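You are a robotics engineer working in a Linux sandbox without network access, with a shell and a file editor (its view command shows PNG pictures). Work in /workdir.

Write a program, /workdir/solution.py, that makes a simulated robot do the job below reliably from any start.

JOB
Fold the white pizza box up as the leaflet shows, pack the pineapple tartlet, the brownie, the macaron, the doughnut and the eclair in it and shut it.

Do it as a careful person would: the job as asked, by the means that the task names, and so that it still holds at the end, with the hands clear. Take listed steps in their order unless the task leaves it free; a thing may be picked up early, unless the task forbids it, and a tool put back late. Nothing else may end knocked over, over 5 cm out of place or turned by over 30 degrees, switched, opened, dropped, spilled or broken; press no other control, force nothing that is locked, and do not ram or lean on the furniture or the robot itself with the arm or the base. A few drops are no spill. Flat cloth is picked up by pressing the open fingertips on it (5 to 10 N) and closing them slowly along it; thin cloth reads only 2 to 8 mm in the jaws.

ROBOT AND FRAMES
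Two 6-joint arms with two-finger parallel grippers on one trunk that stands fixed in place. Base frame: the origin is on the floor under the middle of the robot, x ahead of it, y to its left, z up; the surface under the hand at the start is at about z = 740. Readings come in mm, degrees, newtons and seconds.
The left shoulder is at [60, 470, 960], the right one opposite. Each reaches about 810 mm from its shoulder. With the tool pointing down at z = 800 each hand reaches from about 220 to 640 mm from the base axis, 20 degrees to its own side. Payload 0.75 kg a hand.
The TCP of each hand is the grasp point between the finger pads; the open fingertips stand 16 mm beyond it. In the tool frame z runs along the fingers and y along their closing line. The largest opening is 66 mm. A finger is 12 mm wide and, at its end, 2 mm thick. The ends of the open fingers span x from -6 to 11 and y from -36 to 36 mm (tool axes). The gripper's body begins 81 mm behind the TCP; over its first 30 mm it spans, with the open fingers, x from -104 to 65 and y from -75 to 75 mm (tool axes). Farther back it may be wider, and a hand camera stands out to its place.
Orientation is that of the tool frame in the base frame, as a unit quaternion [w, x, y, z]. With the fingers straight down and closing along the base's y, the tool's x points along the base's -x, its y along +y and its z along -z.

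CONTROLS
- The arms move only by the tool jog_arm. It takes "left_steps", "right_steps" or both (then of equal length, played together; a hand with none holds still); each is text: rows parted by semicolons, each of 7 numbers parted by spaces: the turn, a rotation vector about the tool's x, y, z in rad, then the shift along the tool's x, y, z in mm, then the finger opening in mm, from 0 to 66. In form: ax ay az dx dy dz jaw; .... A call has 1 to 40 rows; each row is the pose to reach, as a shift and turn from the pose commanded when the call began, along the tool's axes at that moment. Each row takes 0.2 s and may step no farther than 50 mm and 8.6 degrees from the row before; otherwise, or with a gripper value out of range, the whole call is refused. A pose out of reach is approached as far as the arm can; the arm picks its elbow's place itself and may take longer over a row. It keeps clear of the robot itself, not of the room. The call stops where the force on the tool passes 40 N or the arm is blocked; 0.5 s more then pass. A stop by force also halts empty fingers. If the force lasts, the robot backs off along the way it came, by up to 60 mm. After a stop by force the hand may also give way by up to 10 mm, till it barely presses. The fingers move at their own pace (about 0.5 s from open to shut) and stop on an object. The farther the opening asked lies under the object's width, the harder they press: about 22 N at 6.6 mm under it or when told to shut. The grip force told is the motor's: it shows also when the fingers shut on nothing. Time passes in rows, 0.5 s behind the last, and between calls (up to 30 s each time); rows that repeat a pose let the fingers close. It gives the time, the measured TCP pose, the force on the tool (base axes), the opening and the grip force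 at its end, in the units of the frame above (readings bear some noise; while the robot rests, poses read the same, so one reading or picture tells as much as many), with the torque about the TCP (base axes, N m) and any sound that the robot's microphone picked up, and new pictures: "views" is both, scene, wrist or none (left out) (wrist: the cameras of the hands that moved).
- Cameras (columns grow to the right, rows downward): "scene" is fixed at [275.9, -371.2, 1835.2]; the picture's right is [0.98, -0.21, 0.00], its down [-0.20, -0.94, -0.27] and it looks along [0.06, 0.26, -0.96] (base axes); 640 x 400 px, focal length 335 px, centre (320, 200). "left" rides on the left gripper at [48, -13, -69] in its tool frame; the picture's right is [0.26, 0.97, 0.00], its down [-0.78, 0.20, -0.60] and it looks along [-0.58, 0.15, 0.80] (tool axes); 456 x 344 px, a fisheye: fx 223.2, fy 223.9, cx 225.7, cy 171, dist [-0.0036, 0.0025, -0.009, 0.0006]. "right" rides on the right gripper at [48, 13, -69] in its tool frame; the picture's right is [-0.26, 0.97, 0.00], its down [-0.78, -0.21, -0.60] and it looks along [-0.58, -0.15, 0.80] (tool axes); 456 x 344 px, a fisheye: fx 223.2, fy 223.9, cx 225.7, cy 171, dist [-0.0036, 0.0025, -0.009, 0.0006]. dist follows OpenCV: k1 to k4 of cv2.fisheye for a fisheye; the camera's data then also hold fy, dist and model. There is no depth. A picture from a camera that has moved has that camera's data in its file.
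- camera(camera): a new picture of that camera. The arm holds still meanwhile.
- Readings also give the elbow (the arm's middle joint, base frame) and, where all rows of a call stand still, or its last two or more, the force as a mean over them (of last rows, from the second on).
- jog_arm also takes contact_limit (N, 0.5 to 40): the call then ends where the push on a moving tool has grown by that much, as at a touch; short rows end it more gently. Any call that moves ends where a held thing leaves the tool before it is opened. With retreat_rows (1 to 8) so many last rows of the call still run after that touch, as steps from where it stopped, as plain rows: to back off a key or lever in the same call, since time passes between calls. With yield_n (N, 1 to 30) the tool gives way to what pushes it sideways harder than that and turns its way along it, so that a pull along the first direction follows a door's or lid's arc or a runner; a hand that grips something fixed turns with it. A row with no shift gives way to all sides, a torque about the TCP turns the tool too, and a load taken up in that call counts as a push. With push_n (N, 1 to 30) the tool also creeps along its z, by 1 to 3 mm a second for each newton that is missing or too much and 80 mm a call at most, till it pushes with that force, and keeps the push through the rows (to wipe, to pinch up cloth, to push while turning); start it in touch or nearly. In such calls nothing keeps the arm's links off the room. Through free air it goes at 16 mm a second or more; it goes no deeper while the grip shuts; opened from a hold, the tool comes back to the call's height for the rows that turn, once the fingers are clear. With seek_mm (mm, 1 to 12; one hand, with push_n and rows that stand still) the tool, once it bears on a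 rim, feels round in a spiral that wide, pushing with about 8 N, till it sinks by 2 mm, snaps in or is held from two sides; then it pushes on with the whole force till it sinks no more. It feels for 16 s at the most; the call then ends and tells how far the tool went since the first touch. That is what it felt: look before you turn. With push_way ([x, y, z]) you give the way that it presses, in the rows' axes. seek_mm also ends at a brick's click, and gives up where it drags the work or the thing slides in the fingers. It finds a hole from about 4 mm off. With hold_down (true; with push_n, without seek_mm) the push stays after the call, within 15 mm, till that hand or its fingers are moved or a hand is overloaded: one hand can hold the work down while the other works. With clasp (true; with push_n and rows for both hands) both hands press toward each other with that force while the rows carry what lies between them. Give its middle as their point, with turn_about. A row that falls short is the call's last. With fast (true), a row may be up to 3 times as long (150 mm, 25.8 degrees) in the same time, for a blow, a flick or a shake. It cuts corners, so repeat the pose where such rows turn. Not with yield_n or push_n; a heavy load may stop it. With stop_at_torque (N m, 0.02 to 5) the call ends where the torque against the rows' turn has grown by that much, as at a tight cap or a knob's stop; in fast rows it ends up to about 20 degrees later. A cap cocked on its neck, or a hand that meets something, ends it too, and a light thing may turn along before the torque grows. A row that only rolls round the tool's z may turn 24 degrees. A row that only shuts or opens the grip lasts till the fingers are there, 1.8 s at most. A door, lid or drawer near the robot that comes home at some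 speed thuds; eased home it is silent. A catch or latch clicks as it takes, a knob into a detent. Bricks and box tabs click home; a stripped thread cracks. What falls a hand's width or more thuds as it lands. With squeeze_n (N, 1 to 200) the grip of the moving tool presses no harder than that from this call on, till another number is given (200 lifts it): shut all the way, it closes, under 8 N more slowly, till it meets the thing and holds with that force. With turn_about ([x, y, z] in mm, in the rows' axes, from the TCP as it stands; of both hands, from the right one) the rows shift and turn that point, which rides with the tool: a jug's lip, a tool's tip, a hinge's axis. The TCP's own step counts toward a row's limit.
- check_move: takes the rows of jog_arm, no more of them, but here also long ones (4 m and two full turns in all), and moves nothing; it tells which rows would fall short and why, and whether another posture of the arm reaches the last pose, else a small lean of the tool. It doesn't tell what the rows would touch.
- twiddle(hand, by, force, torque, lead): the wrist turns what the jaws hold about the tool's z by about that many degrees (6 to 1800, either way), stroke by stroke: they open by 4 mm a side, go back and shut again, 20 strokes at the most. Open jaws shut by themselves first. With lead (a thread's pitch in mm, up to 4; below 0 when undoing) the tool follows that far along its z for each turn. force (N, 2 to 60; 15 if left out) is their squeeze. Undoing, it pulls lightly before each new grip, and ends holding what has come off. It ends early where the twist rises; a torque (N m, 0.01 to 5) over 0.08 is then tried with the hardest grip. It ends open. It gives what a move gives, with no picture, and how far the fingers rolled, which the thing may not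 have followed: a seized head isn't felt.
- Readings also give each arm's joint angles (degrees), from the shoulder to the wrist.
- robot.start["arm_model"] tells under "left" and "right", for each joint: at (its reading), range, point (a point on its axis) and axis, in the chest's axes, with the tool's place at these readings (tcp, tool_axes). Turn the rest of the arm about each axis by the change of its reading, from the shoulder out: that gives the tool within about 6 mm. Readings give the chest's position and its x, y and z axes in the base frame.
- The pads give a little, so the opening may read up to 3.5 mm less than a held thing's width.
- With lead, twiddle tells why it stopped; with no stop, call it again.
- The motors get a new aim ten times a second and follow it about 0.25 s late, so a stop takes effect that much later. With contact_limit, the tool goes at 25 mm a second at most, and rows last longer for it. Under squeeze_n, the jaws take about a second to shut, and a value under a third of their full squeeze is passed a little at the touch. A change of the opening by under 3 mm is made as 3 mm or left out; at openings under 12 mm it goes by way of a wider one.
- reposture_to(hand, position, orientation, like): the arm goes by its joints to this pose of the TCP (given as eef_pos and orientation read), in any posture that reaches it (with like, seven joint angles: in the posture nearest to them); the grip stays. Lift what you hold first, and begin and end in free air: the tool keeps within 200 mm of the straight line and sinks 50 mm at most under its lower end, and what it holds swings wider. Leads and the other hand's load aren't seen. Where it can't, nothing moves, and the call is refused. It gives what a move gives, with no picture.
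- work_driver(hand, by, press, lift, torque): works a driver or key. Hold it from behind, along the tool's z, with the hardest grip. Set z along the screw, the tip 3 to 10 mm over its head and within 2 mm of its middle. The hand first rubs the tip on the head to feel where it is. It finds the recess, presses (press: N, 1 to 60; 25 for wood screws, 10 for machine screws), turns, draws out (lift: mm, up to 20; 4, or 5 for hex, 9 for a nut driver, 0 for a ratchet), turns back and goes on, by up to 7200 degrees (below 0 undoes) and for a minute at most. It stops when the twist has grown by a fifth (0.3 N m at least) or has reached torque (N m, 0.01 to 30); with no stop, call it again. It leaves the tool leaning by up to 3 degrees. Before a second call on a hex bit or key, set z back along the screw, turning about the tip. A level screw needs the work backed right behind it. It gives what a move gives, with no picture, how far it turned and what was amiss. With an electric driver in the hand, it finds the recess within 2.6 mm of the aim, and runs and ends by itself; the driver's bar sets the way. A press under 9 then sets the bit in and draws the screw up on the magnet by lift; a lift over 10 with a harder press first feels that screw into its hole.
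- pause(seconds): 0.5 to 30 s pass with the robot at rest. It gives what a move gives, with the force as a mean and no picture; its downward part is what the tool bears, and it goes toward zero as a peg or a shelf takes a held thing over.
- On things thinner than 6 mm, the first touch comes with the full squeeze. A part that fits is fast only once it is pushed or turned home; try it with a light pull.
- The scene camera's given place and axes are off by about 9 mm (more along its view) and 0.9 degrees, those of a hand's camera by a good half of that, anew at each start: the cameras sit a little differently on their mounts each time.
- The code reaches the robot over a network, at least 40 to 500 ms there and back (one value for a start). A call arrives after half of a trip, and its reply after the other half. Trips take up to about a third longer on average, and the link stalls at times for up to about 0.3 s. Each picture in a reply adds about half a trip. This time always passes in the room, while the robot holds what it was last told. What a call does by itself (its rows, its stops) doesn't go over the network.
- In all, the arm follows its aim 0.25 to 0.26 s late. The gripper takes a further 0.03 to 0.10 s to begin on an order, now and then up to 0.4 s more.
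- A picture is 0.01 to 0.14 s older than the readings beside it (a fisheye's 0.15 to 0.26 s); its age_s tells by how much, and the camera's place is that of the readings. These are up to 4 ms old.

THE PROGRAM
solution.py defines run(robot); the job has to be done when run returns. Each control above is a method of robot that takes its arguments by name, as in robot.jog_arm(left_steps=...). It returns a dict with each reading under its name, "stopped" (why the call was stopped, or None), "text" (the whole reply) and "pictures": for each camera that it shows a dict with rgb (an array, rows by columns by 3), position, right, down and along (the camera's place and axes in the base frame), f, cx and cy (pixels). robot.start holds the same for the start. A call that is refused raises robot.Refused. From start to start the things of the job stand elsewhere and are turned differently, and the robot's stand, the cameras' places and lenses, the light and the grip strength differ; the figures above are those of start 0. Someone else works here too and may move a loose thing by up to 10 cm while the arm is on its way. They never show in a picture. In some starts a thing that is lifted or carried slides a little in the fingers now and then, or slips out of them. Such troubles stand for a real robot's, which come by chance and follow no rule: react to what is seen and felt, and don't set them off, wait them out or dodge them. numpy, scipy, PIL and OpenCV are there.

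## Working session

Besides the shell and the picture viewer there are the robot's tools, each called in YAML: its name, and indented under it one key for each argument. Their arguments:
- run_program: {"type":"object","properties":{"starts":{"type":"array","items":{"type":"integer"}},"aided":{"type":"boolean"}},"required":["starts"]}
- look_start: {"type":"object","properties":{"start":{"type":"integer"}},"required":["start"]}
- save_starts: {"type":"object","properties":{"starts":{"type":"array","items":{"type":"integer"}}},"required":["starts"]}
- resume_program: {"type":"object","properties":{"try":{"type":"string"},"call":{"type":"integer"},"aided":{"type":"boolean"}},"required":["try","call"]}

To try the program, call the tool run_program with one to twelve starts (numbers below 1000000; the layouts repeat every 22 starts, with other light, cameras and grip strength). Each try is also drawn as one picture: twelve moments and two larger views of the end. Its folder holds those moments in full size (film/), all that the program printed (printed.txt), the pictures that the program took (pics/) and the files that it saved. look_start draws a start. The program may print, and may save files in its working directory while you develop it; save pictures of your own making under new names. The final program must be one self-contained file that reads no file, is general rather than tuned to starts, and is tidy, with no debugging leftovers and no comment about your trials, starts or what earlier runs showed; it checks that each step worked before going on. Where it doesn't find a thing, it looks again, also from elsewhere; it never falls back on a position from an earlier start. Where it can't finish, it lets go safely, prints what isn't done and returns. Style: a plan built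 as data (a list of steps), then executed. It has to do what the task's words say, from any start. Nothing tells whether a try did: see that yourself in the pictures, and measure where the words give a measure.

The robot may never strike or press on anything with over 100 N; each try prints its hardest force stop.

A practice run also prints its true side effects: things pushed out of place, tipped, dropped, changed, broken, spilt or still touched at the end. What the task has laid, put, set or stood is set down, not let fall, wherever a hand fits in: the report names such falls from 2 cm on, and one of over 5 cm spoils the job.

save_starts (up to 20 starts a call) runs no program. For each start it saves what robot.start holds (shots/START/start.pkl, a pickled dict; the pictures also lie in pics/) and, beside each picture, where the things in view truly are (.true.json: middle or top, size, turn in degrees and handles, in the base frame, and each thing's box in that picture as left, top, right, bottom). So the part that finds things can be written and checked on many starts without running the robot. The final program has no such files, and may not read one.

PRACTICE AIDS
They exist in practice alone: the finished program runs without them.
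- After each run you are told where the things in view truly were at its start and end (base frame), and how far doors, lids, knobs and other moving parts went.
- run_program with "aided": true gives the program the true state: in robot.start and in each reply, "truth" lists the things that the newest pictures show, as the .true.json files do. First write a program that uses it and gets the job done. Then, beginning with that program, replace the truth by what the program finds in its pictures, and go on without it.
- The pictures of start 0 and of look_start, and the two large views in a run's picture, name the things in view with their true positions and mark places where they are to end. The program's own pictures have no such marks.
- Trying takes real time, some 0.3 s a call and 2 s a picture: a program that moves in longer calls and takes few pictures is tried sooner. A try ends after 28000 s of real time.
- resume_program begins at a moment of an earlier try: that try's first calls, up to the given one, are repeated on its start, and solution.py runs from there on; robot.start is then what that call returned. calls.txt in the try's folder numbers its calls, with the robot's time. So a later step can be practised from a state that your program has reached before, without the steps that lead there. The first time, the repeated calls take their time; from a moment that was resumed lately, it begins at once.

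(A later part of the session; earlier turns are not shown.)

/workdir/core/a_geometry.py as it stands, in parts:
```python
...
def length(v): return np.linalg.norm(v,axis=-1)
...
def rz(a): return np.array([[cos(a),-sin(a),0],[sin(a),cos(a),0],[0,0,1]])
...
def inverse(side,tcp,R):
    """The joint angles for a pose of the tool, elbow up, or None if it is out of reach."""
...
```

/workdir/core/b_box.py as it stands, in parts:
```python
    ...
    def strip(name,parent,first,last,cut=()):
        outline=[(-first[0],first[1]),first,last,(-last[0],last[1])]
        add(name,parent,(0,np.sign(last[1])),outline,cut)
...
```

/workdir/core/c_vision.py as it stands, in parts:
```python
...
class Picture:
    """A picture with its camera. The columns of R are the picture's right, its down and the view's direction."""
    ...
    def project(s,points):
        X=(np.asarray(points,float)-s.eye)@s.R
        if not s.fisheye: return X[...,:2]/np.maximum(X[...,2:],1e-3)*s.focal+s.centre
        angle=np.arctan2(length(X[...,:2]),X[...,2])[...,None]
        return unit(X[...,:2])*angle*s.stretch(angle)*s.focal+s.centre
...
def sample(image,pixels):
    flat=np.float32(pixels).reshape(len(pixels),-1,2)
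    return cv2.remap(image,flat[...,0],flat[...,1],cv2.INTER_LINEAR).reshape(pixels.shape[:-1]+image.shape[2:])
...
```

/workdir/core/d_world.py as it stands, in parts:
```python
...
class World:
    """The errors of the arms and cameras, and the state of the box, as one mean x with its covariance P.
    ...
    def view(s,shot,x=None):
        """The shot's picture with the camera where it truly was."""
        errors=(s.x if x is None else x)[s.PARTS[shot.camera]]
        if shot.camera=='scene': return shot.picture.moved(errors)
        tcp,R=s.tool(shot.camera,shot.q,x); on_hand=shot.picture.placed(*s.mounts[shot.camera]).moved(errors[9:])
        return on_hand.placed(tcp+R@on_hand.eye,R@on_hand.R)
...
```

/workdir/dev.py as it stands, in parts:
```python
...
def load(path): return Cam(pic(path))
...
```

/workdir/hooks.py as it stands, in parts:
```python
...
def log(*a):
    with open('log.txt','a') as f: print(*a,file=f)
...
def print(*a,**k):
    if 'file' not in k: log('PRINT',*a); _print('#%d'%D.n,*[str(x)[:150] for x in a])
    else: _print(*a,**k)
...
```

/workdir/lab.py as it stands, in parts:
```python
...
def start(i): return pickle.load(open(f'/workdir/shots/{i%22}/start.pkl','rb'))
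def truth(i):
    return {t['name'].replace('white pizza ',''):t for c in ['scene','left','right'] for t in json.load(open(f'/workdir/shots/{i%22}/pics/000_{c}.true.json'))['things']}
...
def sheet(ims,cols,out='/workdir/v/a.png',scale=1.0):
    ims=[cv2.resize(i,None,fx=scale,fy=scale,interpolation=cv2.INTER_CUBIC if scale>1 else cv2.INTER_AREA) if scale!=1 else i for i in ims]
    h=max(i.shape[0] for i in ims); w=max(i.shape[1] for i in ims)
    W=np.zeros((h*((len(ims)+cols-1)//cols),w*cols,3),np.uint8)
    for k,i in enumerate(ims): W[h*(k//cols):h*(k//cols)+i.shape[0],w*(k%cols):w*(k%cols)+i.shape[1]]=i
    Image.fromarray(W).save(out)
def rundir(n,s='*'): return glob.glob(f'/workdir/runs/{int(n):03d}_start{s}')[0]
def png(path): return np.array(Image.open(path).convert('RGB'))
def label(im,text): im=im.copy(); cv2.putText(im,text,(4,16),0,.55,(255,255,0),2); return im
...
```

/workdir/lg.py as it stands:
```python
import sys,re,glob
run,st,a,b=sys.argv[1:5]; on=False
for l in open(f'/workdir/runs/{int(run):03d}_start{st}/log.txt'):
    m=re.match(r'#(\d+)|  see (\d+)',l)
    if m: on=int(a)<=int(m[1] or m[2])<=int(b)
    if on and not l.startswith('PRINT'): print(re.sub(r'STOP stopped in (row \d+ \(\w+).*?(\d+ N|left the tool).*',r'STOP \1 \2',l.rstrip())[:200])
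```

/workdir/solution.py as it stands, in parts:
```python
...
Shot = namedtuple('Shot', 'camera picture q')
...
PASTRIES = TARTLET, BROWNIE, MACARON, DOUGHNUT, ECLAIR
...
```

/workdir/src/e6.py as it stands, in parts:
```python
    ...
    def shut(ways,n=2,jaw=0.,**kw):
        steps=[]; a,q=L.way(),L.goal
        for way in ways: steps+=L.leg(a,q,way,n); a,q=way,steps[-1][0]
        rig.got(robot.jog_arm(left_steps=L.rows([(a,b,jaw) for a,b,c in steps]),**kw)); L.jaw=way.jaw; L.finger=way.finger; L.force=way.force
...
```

```bash
cd /workdir; for s in 0 8 19; do echo "-- $s"; grep -E "roll_front:1430|tuck_front|lean_wall:1346|fold_ear:1378" runs/061_start$s/log.txt | cut -c1-175; done; grep -h -E "stroke:1238|stroke:1241" runs/061_start{8,19}/log.txt | cut -c1-120 | sed 's/stroke://' | awk '{printf "%s%s", $0, (NR%2? " || ":"\n")}' | sed -E 's/t[0-9]+ 12[0-9]+ \|//g' | cut -c1-190
```

```text
-- 0
#112 t266 fold_ear:1378 |r -59,-120,85 off 1,-1,2 w50/50 F -1,1,-9 backEarN=91
#117 t280 fold_ear:1378 |r 60,-120,81 off 0,-1,0 w51/50 F 3,0,-9 backEarF=91
#128 t312 fold_ear:1378 |l -61,122,83 off -1,2,1 w50/50 F -1,-1,-8 frontEarN=92
#131 t318 lean_wall:1346 |l -100,63,86 off 0,1,2 w40/40 F 2,-3,-8 sideN=92
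#136 t332 fold_ear:1378 |l 59,121,83 off -1,1,1 w50/50 F 11,-8,-8 frontEarF=91
#139 t339 lean_wall:1346 |l 102,60,89 off 2,-2,5 w39/40 F 23,-17,-3 sideF=92
#168 t412 roll_front:1430 |l 4,79,35 off 4,2,4 w30/30 F -3,4,2 front=88 top=92 inner=43 frontEarF=90 STOP stopped in row 23 (left hand): the held thing left the tool; the comm
#169 t413 roll_front:1430 |l 4,80,30 off 4,3,-1 w31/30 F 0,-1,9 |r 2,-45,3 off 1,-3,-1 w0/0 F 2,0,23 inner=52 frontEarN=91
#170 t415 tuck_front:1446 |l -2,113,11 off -2,2,-4 w44/44 F 0,-3,5 top=97 inner=47
#171 t417 tuck_front:1447 |l -8,109,5 off -8,0,-10 w20/15 F 10,-21,-5 P408,-91,0 top=80 inner=87
#172 t420 tuck_front:1450 |l -1,112,10 off -1,2,-5 w20/20 F 10,-16,-6 P409,-91,0 front=90 inner=99 heard: click, click
#173 t424 tuck_front:1450 |l -1,113,11 off -1,3,-4 w20/20 F 11,-16,-6
#174 t425 tuck_front:1455 |l -1,120,66 off -1,2,-6 w30/30 F 1,0,-6
-- 8
#98 t237 fold_ear:1378 |r -62,-121,85 off -1,-2,1 w50/50 F -3,0,-9 backEarN=91
#103 t252 fold_ear:1378 |r 59,-119,82 off -1,1,0 w50/50 F -2,-1,-8 backEarF=91
#114 t283 fold_ear:1378 |l -59,122,86 off 1,2,4 w50/50 F -3,1,-7 frontEarN=92
#117 t289 lean_wall:1346 |l -101,62,84 off 0,0,0 w39/40 F 0,-1,-7 sideN=90
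#122 t304 fold_ear:1378 |l 60,121,84 off 0,1,1 w50/50 F 11,-8,-6 frontEarF=90
#125 t310 lean_wall:1346 |l 103,62,89 off 2,0,5 w40/40 F -2,0,-6 sideF=92
#139 t352 roll_front:1430 |l 3,77,32 off 3,1,1 w31/30 F 4,-8,2 P407,-90,-1 front=88 top=97 inner=40 frontEarN=90 STOP stopped in row 23 (left hand): the held thing left the to
#140 t353 roll_front:1430 |l 3,80,28 off 3,3,-2 w31/30 F -7,8,8 |r -4,-44,3 off -3,-2,-1 w0/0 F 5,2,28 inner=47
#141 t356 tuck_front:1446 |l 0,114,12 off 0,3,-3 w44/44 F -1,0,7
#142 t358 tuck_front:1447 |l -3,107,10 off -3,-2,-5 w16/15 F 12,-22,-2 P406,-90,0 top=76 inner=94
#143 t361 tuck_front:1450 |l -1,113,12 off -1,3,-3 w20/20 F 11,-15,-5 P406,-89,0 top=80 inner=100 heard: click, click
#144 t364 tuck_front:1450 |l -2,113,12 off -2,3,-3 w20/20 F 10,-16,-5 P406,-88,0
#145 t366 tuck_front:1455 |l 0,119,69 off 0,1,-3 w30/30 F -1,0,-6
-- 19
#122 t253 fold_ear:1378 |r -59,-119,83 off 1,1,2 w50/50 F -1,0,-8 backEarN=90
#127 t266 fold_ear:1378 |r 59,-119,84 off -1,1,2 w50/50 F 2,0,-8 backEarF=90
#138 t295 fold_ear:1378 |l -59,120,83 off 0,1,2 w50/50 F 0,1,-7 frontEarN=91
#141 t301 lean_wall:1346 |l -102,62,86 off -1,0,1 w39/40 F 0,1,-8 sideN=92
#146 t314 fold_ear:1378 |l 60,120,84 off 0,1,1 w50/50 F 10,-8,-5 sideF=80 frontEarF=90
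#149 t320 lean_wall:1346 |l 102,63,87 off 2,1,2 w40/40 F 0,0,-7 P414,-89,0 sideF=90 frontEarF=88
#163 t358 roll_front:1430 |l 4,79,32 off 4,3,2 w31/30 F -9,12,7 front=88 top=98 inner=40
#164 t360 tuck_front:1446 |l 2,111,19 off 2,0,4 w45/44 F 3,-4,7 inner=37
#165 t362 tuck_front:1447 |l -1,108,16 off -1,-1,1 w20/15 F 13,-23,-2 P413,-88,1 top=90 inner=73
#166 t366 tuck_front:1450 |l -1,109,17 off -1,-1,2 w21/20 F 9,-16,-2 P412,-88,1 top=80 inner=82
#167 t368 tuck_front:1450 |l 0,110,18 off 0,0,3 w20/20 F 11,-14,-5 P413,-89,1 inner=101
#168 t371 tuck_front:1450 |l 0,109,18 off 0,-1,3 w20/20 F 9,-16,-4 inner=98 heard: click, click
#169 t374 tuck_front:1450 |l 1,109,18 off 1,-1,3 w20/20 F 10,-16,-6 top=82
#170 t376 tuck_front:1455 |l 0,117,75 off 0,-1,3 w30/30 F 0,2,-6
#41 r 94,-61,3 off 1,-1,0 w57/59 F 25,13,6 || #42 r 91,-62,4 off -2,-2,0 w52/56 F 22,7,6 P402,-89,-3 sideF=34
#46 r 94,-62,3 off 2,-2,0 w55/58 F 9,0,5 || #47 r 93,-64,4 off 0,-4,0 w46/54 F 11,0,20 P397,-89,-5 sideF=64
#75 r -99,-62,4 off -6,-2,1 w59/59 F -11,-9,19 || #76 r -100,-63,4 off -7,-3,0 w49/58 F -18,-6,18 P403,-92,-2 sideN=32
#80 r -98,-61,4 off -6,-1,1 w55/58 F -14,-7,26 || #81 r -98,-63,5 off -5,-3,1 w46/54 F -21,-6,16 P406,-91,-1 sideN=65
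#130 l 20,158,3 off -2,3,0 w54/57 F -5,11,22 || #131 l 21,157,3 off -1,1,0 w53/53 F -10,23,22 top=14 inner=20
#170 r -92,-235,3 off -4,0,0 w47/52 F -14,-6,23 || #171 r -91,-237,4 off -3,-2,0 w36/46 F -12,-3,11 P407,10,0 wingN=11
#175 r -93,-236,3 off -5,-1,0 w45/51 F -9,-3,21 || #176 r -93,-236,5 off -5,-1,0 w39/44 F -24,-8,18 P407,11,1 wingN=68
#185 r 87,-296,3 off -1,-1,0 w51/52 F 18,4,7 P407,11,0 || #186 r 87,-297,4 off -1,-2,0 w46/50 F 19,4,5 wingF=36
#190 r 88,-296,3 off 0,-1,0 w50/51 F 18,5,6 || #191 r 88,-300,4 off 0,-5,0 w39/49 F 16,1,16 P411,9,-3 wingF=61
#200 r 0,-358,3 off 0,-5,0 w50/52 F -9,-12,23 || #201 r -1,-361,4 off -1,-8,0 w41/49 F -7,-19,13 lip=33
#205 r 1,-356,3 off 1,-4,0 w47/51 F -4,-9,18 || #206 r 0,-354,7 off 0,-2,2 w38/46 F -5,-15,16 lip=75
#41 r 94,-61,3 off 1,-1,1 w58/59 F 20,9,8 || #42 r 91,-63,4 off -2,-3,0 w53/57 F 18,7,8 P412,-86,-1 sideF=34
#46 r 94,-61,3 off 1,-1,1 w55/58 F 16,6,7 || #47 r 91,-64,4 off -1,-4,0 w46/54 F 13,1,18 P406,-86,-3 sideF=65
#84 r -97,-62,3 off -4,-2,0 w60/59 F -12,-4,27 || #85 r -96,-63,4 off -3,-3,0 w52/59 F -16,-5,18 P426,-90,-2 sideN=34
#89 r -96,-63,3 off -3,-3,0 w59/58 F -12,-6,29 || #90 r -99,-64,5 off -6,-4,1 w46/58 F -17,-6,17 P428,-89,-1 sideN=65
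#154 l 22,158,3 off 0,3,0 w56/57 F -4,10,21 || #155 l 21,158,3 off -1,3,0 w52/55 F -6,19,18 top=13 inner=21
#191 r -93,-235,2 off -5,0,0 w46/52 F -12,-3,21 || #192 r -92,-235,3 off -4,0,0 w44/45 F -18,-5,18 P418,11,0 wingN=35
#196 r -93,-234,2 off -5,1,0 w45/51 F -9,-1,18 || #197 r -93,-236,5 off -5,-1,1 w38/44 F -21,-4,16 P417,12,2 wingN=67
#206 r 86,-296,3 off -2,-1,0 w52/52 F 8,-1,5 P417,11,1 || #207 r 87,-296,3 off -1,-1,0 w17/52 F 0,-2,4 P419,11,0 wingF=13
#211 r 87,-295,3 off -1,0,0 w51/51 F 14,3,6 || #212 r 87,-299,4 off -1,-4,-1 w40/50 F 11,-2,18 P421,10,-2 wingF=67
#236 r -1,-356,2 off -1,-4,-1 w53/52 F -2,-6,18 || #237 r -1,-357,3 off -1,-5,0 w44/52 F -5,-15,16 lip=35
#241 r -1,-356,2 off -1,-4,-1 w46/51 F -4,-8,21 || #242 r -1,-354,6 off -1,-2,2 w39/45 F -5,-15,17 lip=74
```

```bash
cd /workdir
python - <<'E'
from lab import *
ims=[]
for i in (0,3,5,8,10,11,14,17,20):
    p=Picture(start(i)['pictures']['left']); ims.append(label(p.rgb,str(i)))
sheet(ims,3,scale=1.0)
E
ls runs/061_start0/pics | tail -40 | tr '\n' ' '
```

```text
357_left.json 357_left.png 359_left.json 359_left.png 365_left.json 365_left.png 367_left.json 367_left.png 374_left.json 374_left.png 376_left.json 376_left.png 382_left.json 382_left.png 384_left.json 384_left.png 385_right.json 385_right.png 401_left.json 401_left.png 402_right.json 402_right.png 404_left.json 404_left.png 405_right.json 405_right.png 411_left.json 411_left.png 412_right.json 412_right.png 414_left.json 414_left.png 415_right.json 415_right.png 428_left.json 428_left.png 429_right.json 429_right.png 430_scene.json 430_scene.png 
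```

View /workdir/v/a.png

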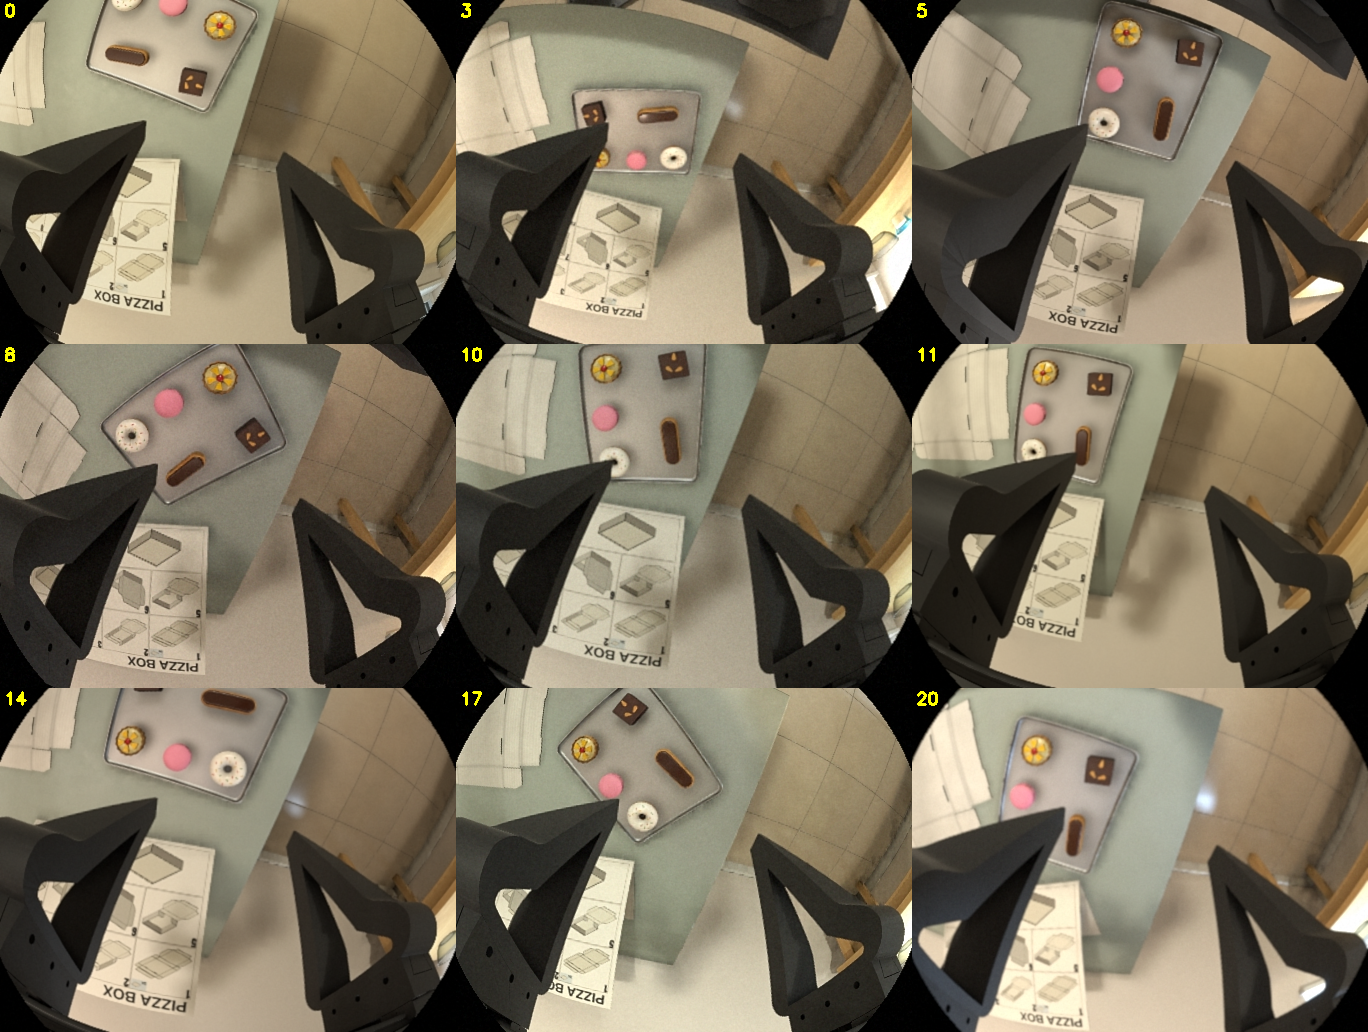

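```bash
cd /workdir; python - <<'E'
from lab import *
ims=[]
for st in (0,19):
    d=rundir(61,st); fs=sorted(glob.glob(d+'/pics/*_left.json'))
    sel=[f for f in fs if json.load(open(f))['position'][1]>230 and json.load(open(f))['position'][2]<930]
    k=[i for i,f in enumerate(fs) if f in sel]
    L=[l for l in open(d+'/log.txt') if 'STEP pack' in l]; print(L[0].strip(),[ (os.path.basename(f)[:3],np.round(json.load(open(f))['position']).tolist()) for f in fs[-22:-6]])
E
cat runs/061_start0/pics/357_left.json | tr -d ' \n' | cut -c1-600; sed -n 290,300p runs/061_start0/calls.txt | cut -c1-150
```

```text
== STEP pack the pineapple tartlet at call 292 [('282', [381.0, 115.0, 905.0]), ('288', [353.0, 100.0, 905.0]), ('291', [354.0, -73.0, 887.0]), ('319', [371.0, 59.0, 900.0]), ('331', [370.0, 58.0, 830.0]), ('338', [370.0, 58.0, 830.0]), ('342', [360.0, 433.0, 897.0]), ('348', [362.0, 16.0, 898.0]), ('350', [462.0, 410.0, 900.0]), ('357', [365.0, 78.0, 896.0]), ('359', [338.0, 356.0, 899.0]), ('365', [365.0, 135.0, 895.0]), ('367', [329.0, 277.0, 898.0]), ('374', [438.0, 27.0, 889.0]), ('376', [439.0, 293.0, 898.0]), ('382', [446.0, 111.0, 899.0])]
== STEP pack the pineapple tartlet at call 269 [('269', [357.0, 102.0, 905.0]), ('272', [360.0, -72.0, 881.0]), ('295', [376.0, 59.0, 900.0]), ('307', [375.0, 60.0, 830.0]), ('314', [375.0, 60.0, 830.0]), ('318', [496.0, 386.0, 899.0]), ('324', [365.0, 19.0, 893.0]), ('326', [471.0, 280.0, 900.0]), ('333', [366.0, 81.0, 896.0]), ('335', [433.0, 400.0, 901.0]), ('341', [367.0, 136.0, 894.0]), ('343', [336.0, 397.0, 899.0]), ('350', [440.0, 31.0, 892.0]), ('352', [311.0, 218.0, 900.0]), ('358', [447.0, 115.0, 896.0]), ('360', [376.0, 136.0, 951.0])]
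{"position":[364.7,77.7,895.6],"right":[0.9684,0.2418,-0.062],"down":[0.2069,-0.6386,0.7412],"along":[0.1397,-0.7306,-0.6683],"f":223.2,"cx":225.7,"cy":171.0,"fy":223.9,"dist":[-0.0036,0.0025,-0.009,0.0006],"model":"fisheye","age_s":0.166}
290 723.0 s jog_arm
291 723.3 s camera
292 723.7 s camera
293 726.6 s jog_arm
294 731.7 s jog_arm
295 731.9 s camera
296 733.7 s jog_arm
297 735.5 s jog_arm
298 738.8 s jog_arm
299 745.4 s jog_arm
300 748.3 s jog_arm
```

```bash
cd /workdir; python - <<'E'
from lab import *
ims=[png(rundir(61,0)+f'/pics/{n}_left.png') for n in (342,350,359,367,376,382)]+[png(rundir(61,19)+f'/pics/{n}_left.png') for n in (343,352,358)]
sheet(ims,3)
E
```

```text
(no output)
```

View /workdir/v/a.png

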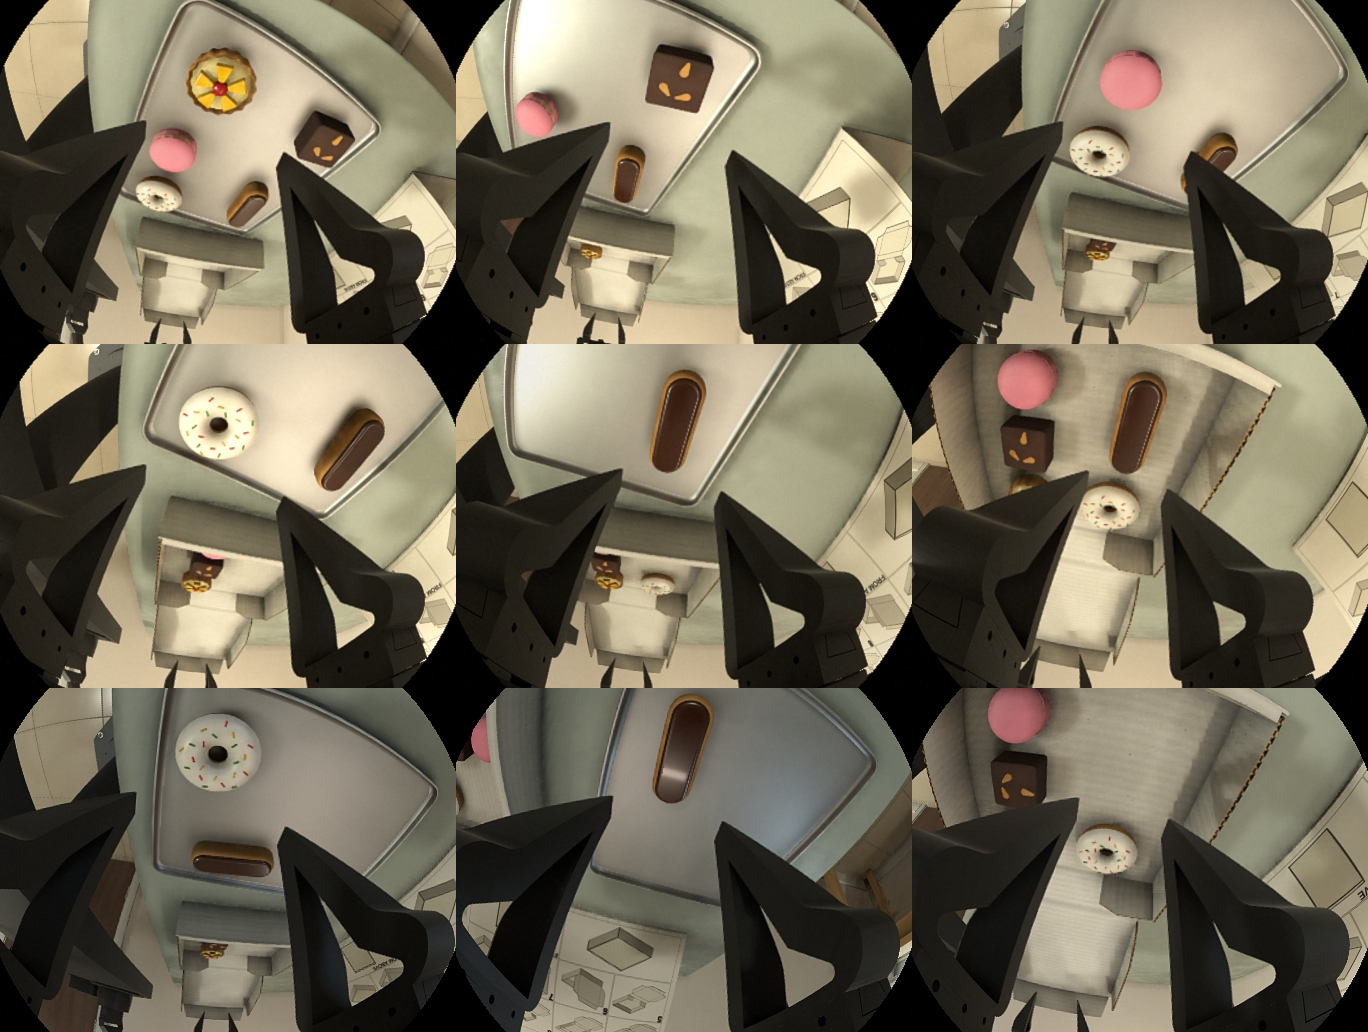

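```bash
cd /workdir; cat > plab.py <<'E'
from lab import *
def world_of(d):
    W=World(start(0)); W.x,W.P,W.mounts=d['x'],d['P'],d['mounts']; return W
def shot_of(W,f):
    data=json.load(open(f)); data['rgb']=png(f[:-4]+'png'); p=Picture(data); eye,M=W.mounts['left']; R=p.R@M.T
    return Shot('left',p,inverse('left',p.eye-R@eye,R))
def dataset():
    out=[]
    for st,nums in ((0,((342,348),(350,357),(359,365),(367,374),(376,382))),(19,((318,324),(326,333),(335,341),(343,350),(352,358))),(8,None)):
        d=rundir(61,st); calls=[int(l.split()[-1]) for l in open(d+'/log.txt') if 'STEP pack' in l or 'STEP shut' in l][:6]
        S=[pickle.load(open(f'{d}/st{c}.pkl','rb')) for c in calls]
        if not nums:
            fs=sorted(glob.glob(d+'/pics/*_left.json')); k=[i for i,f in enumerate(fs) if json.load(open(f))['position'][1]>230 and 880<json.load(open(f))['position'][2]<915 and i>30][:5]
            nums=[[int(os.path.basename(fs[j])[:3]) for j in (i,i+1)] for i in k]
        T0=truth(st)
        for k,pair in enumerate(nums):
            for j,n in enumerate(pair):
                s=S[k+1]; W=world_of(s); T={}
                for i,p in enumerate(PASTRIES):
                    t=s['things'][p.name] if i<k+j else T0[p.name]; T[p]=(np.array(t['centre'][:2])+s['gauge'][:2],t['yaw']+90)
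                out.append((f'{st}/{n}',W.view(shot_of(W,f'{d}/pics/{n}_left.json')),T,W))
    return out
E
python - <<'E'
from plab import *
DS=dataset(); rows=[]
g=np.mgrid[-50:51,-50:51].astype(float)
for p in PASTRIES:
    ims=[]
    for name,pic,T,W in DS:
        c,yaw=T[p]; P=np.stack([g[1],-g[0],0*g[0]],-1)@rz(yaw).T+[*c,756]; px=pic.project(P)
        if length(pic.eye[:2]-c)<110 and (px>0).all(-1).mean()>.7 and len(ims)<13: ims.append(sample(pic.rgb,px))
    rows+=ims+[np.zeros((101,101,3),np.uint8)]*(13-len(ims))
sheet(rows,13)
E
```

```text
(no output)
```

View /workdir/v/a.png

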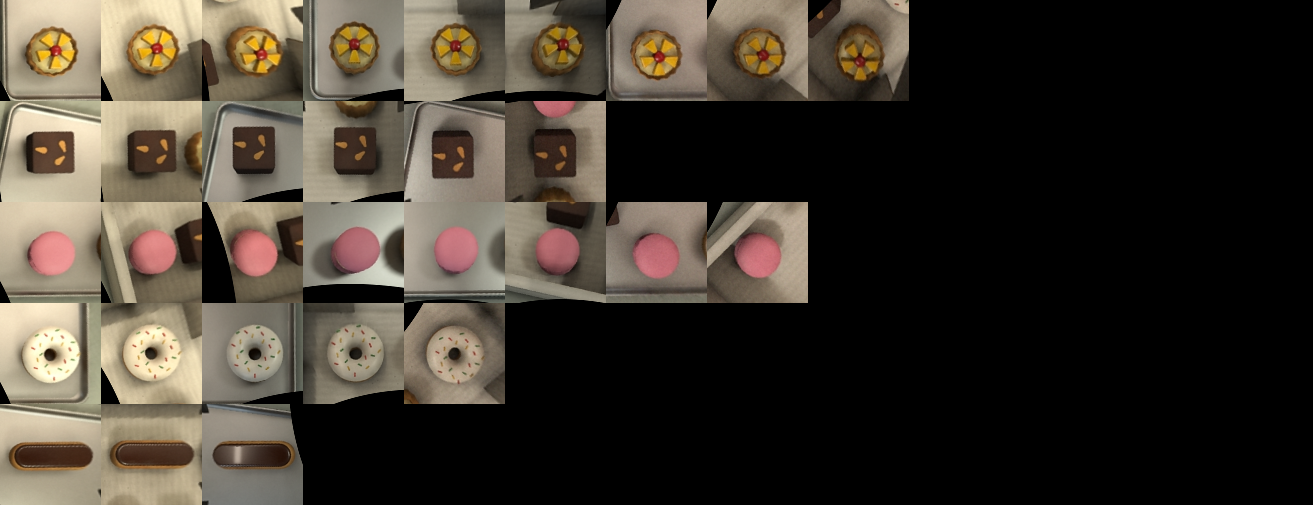

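```bash
cd /workdir; ls; wc -l core/*.py
```

```text
build.py
build.sh
core
dev.py
dry.py
ed.py
hooks.py
lab.py
lg.py
pics
plab.py
runs
shots
solution.py
src
start0
v
   75 core/a_geometry.py
   82 core/b_box.py
  214 core/c_vision.py
  103 core/d_world.py
  189 core/e_motion.py
  258 core/f_folding.py
   42 core/g_packing.py
   53 core/h_plan.py
 1016 total
```

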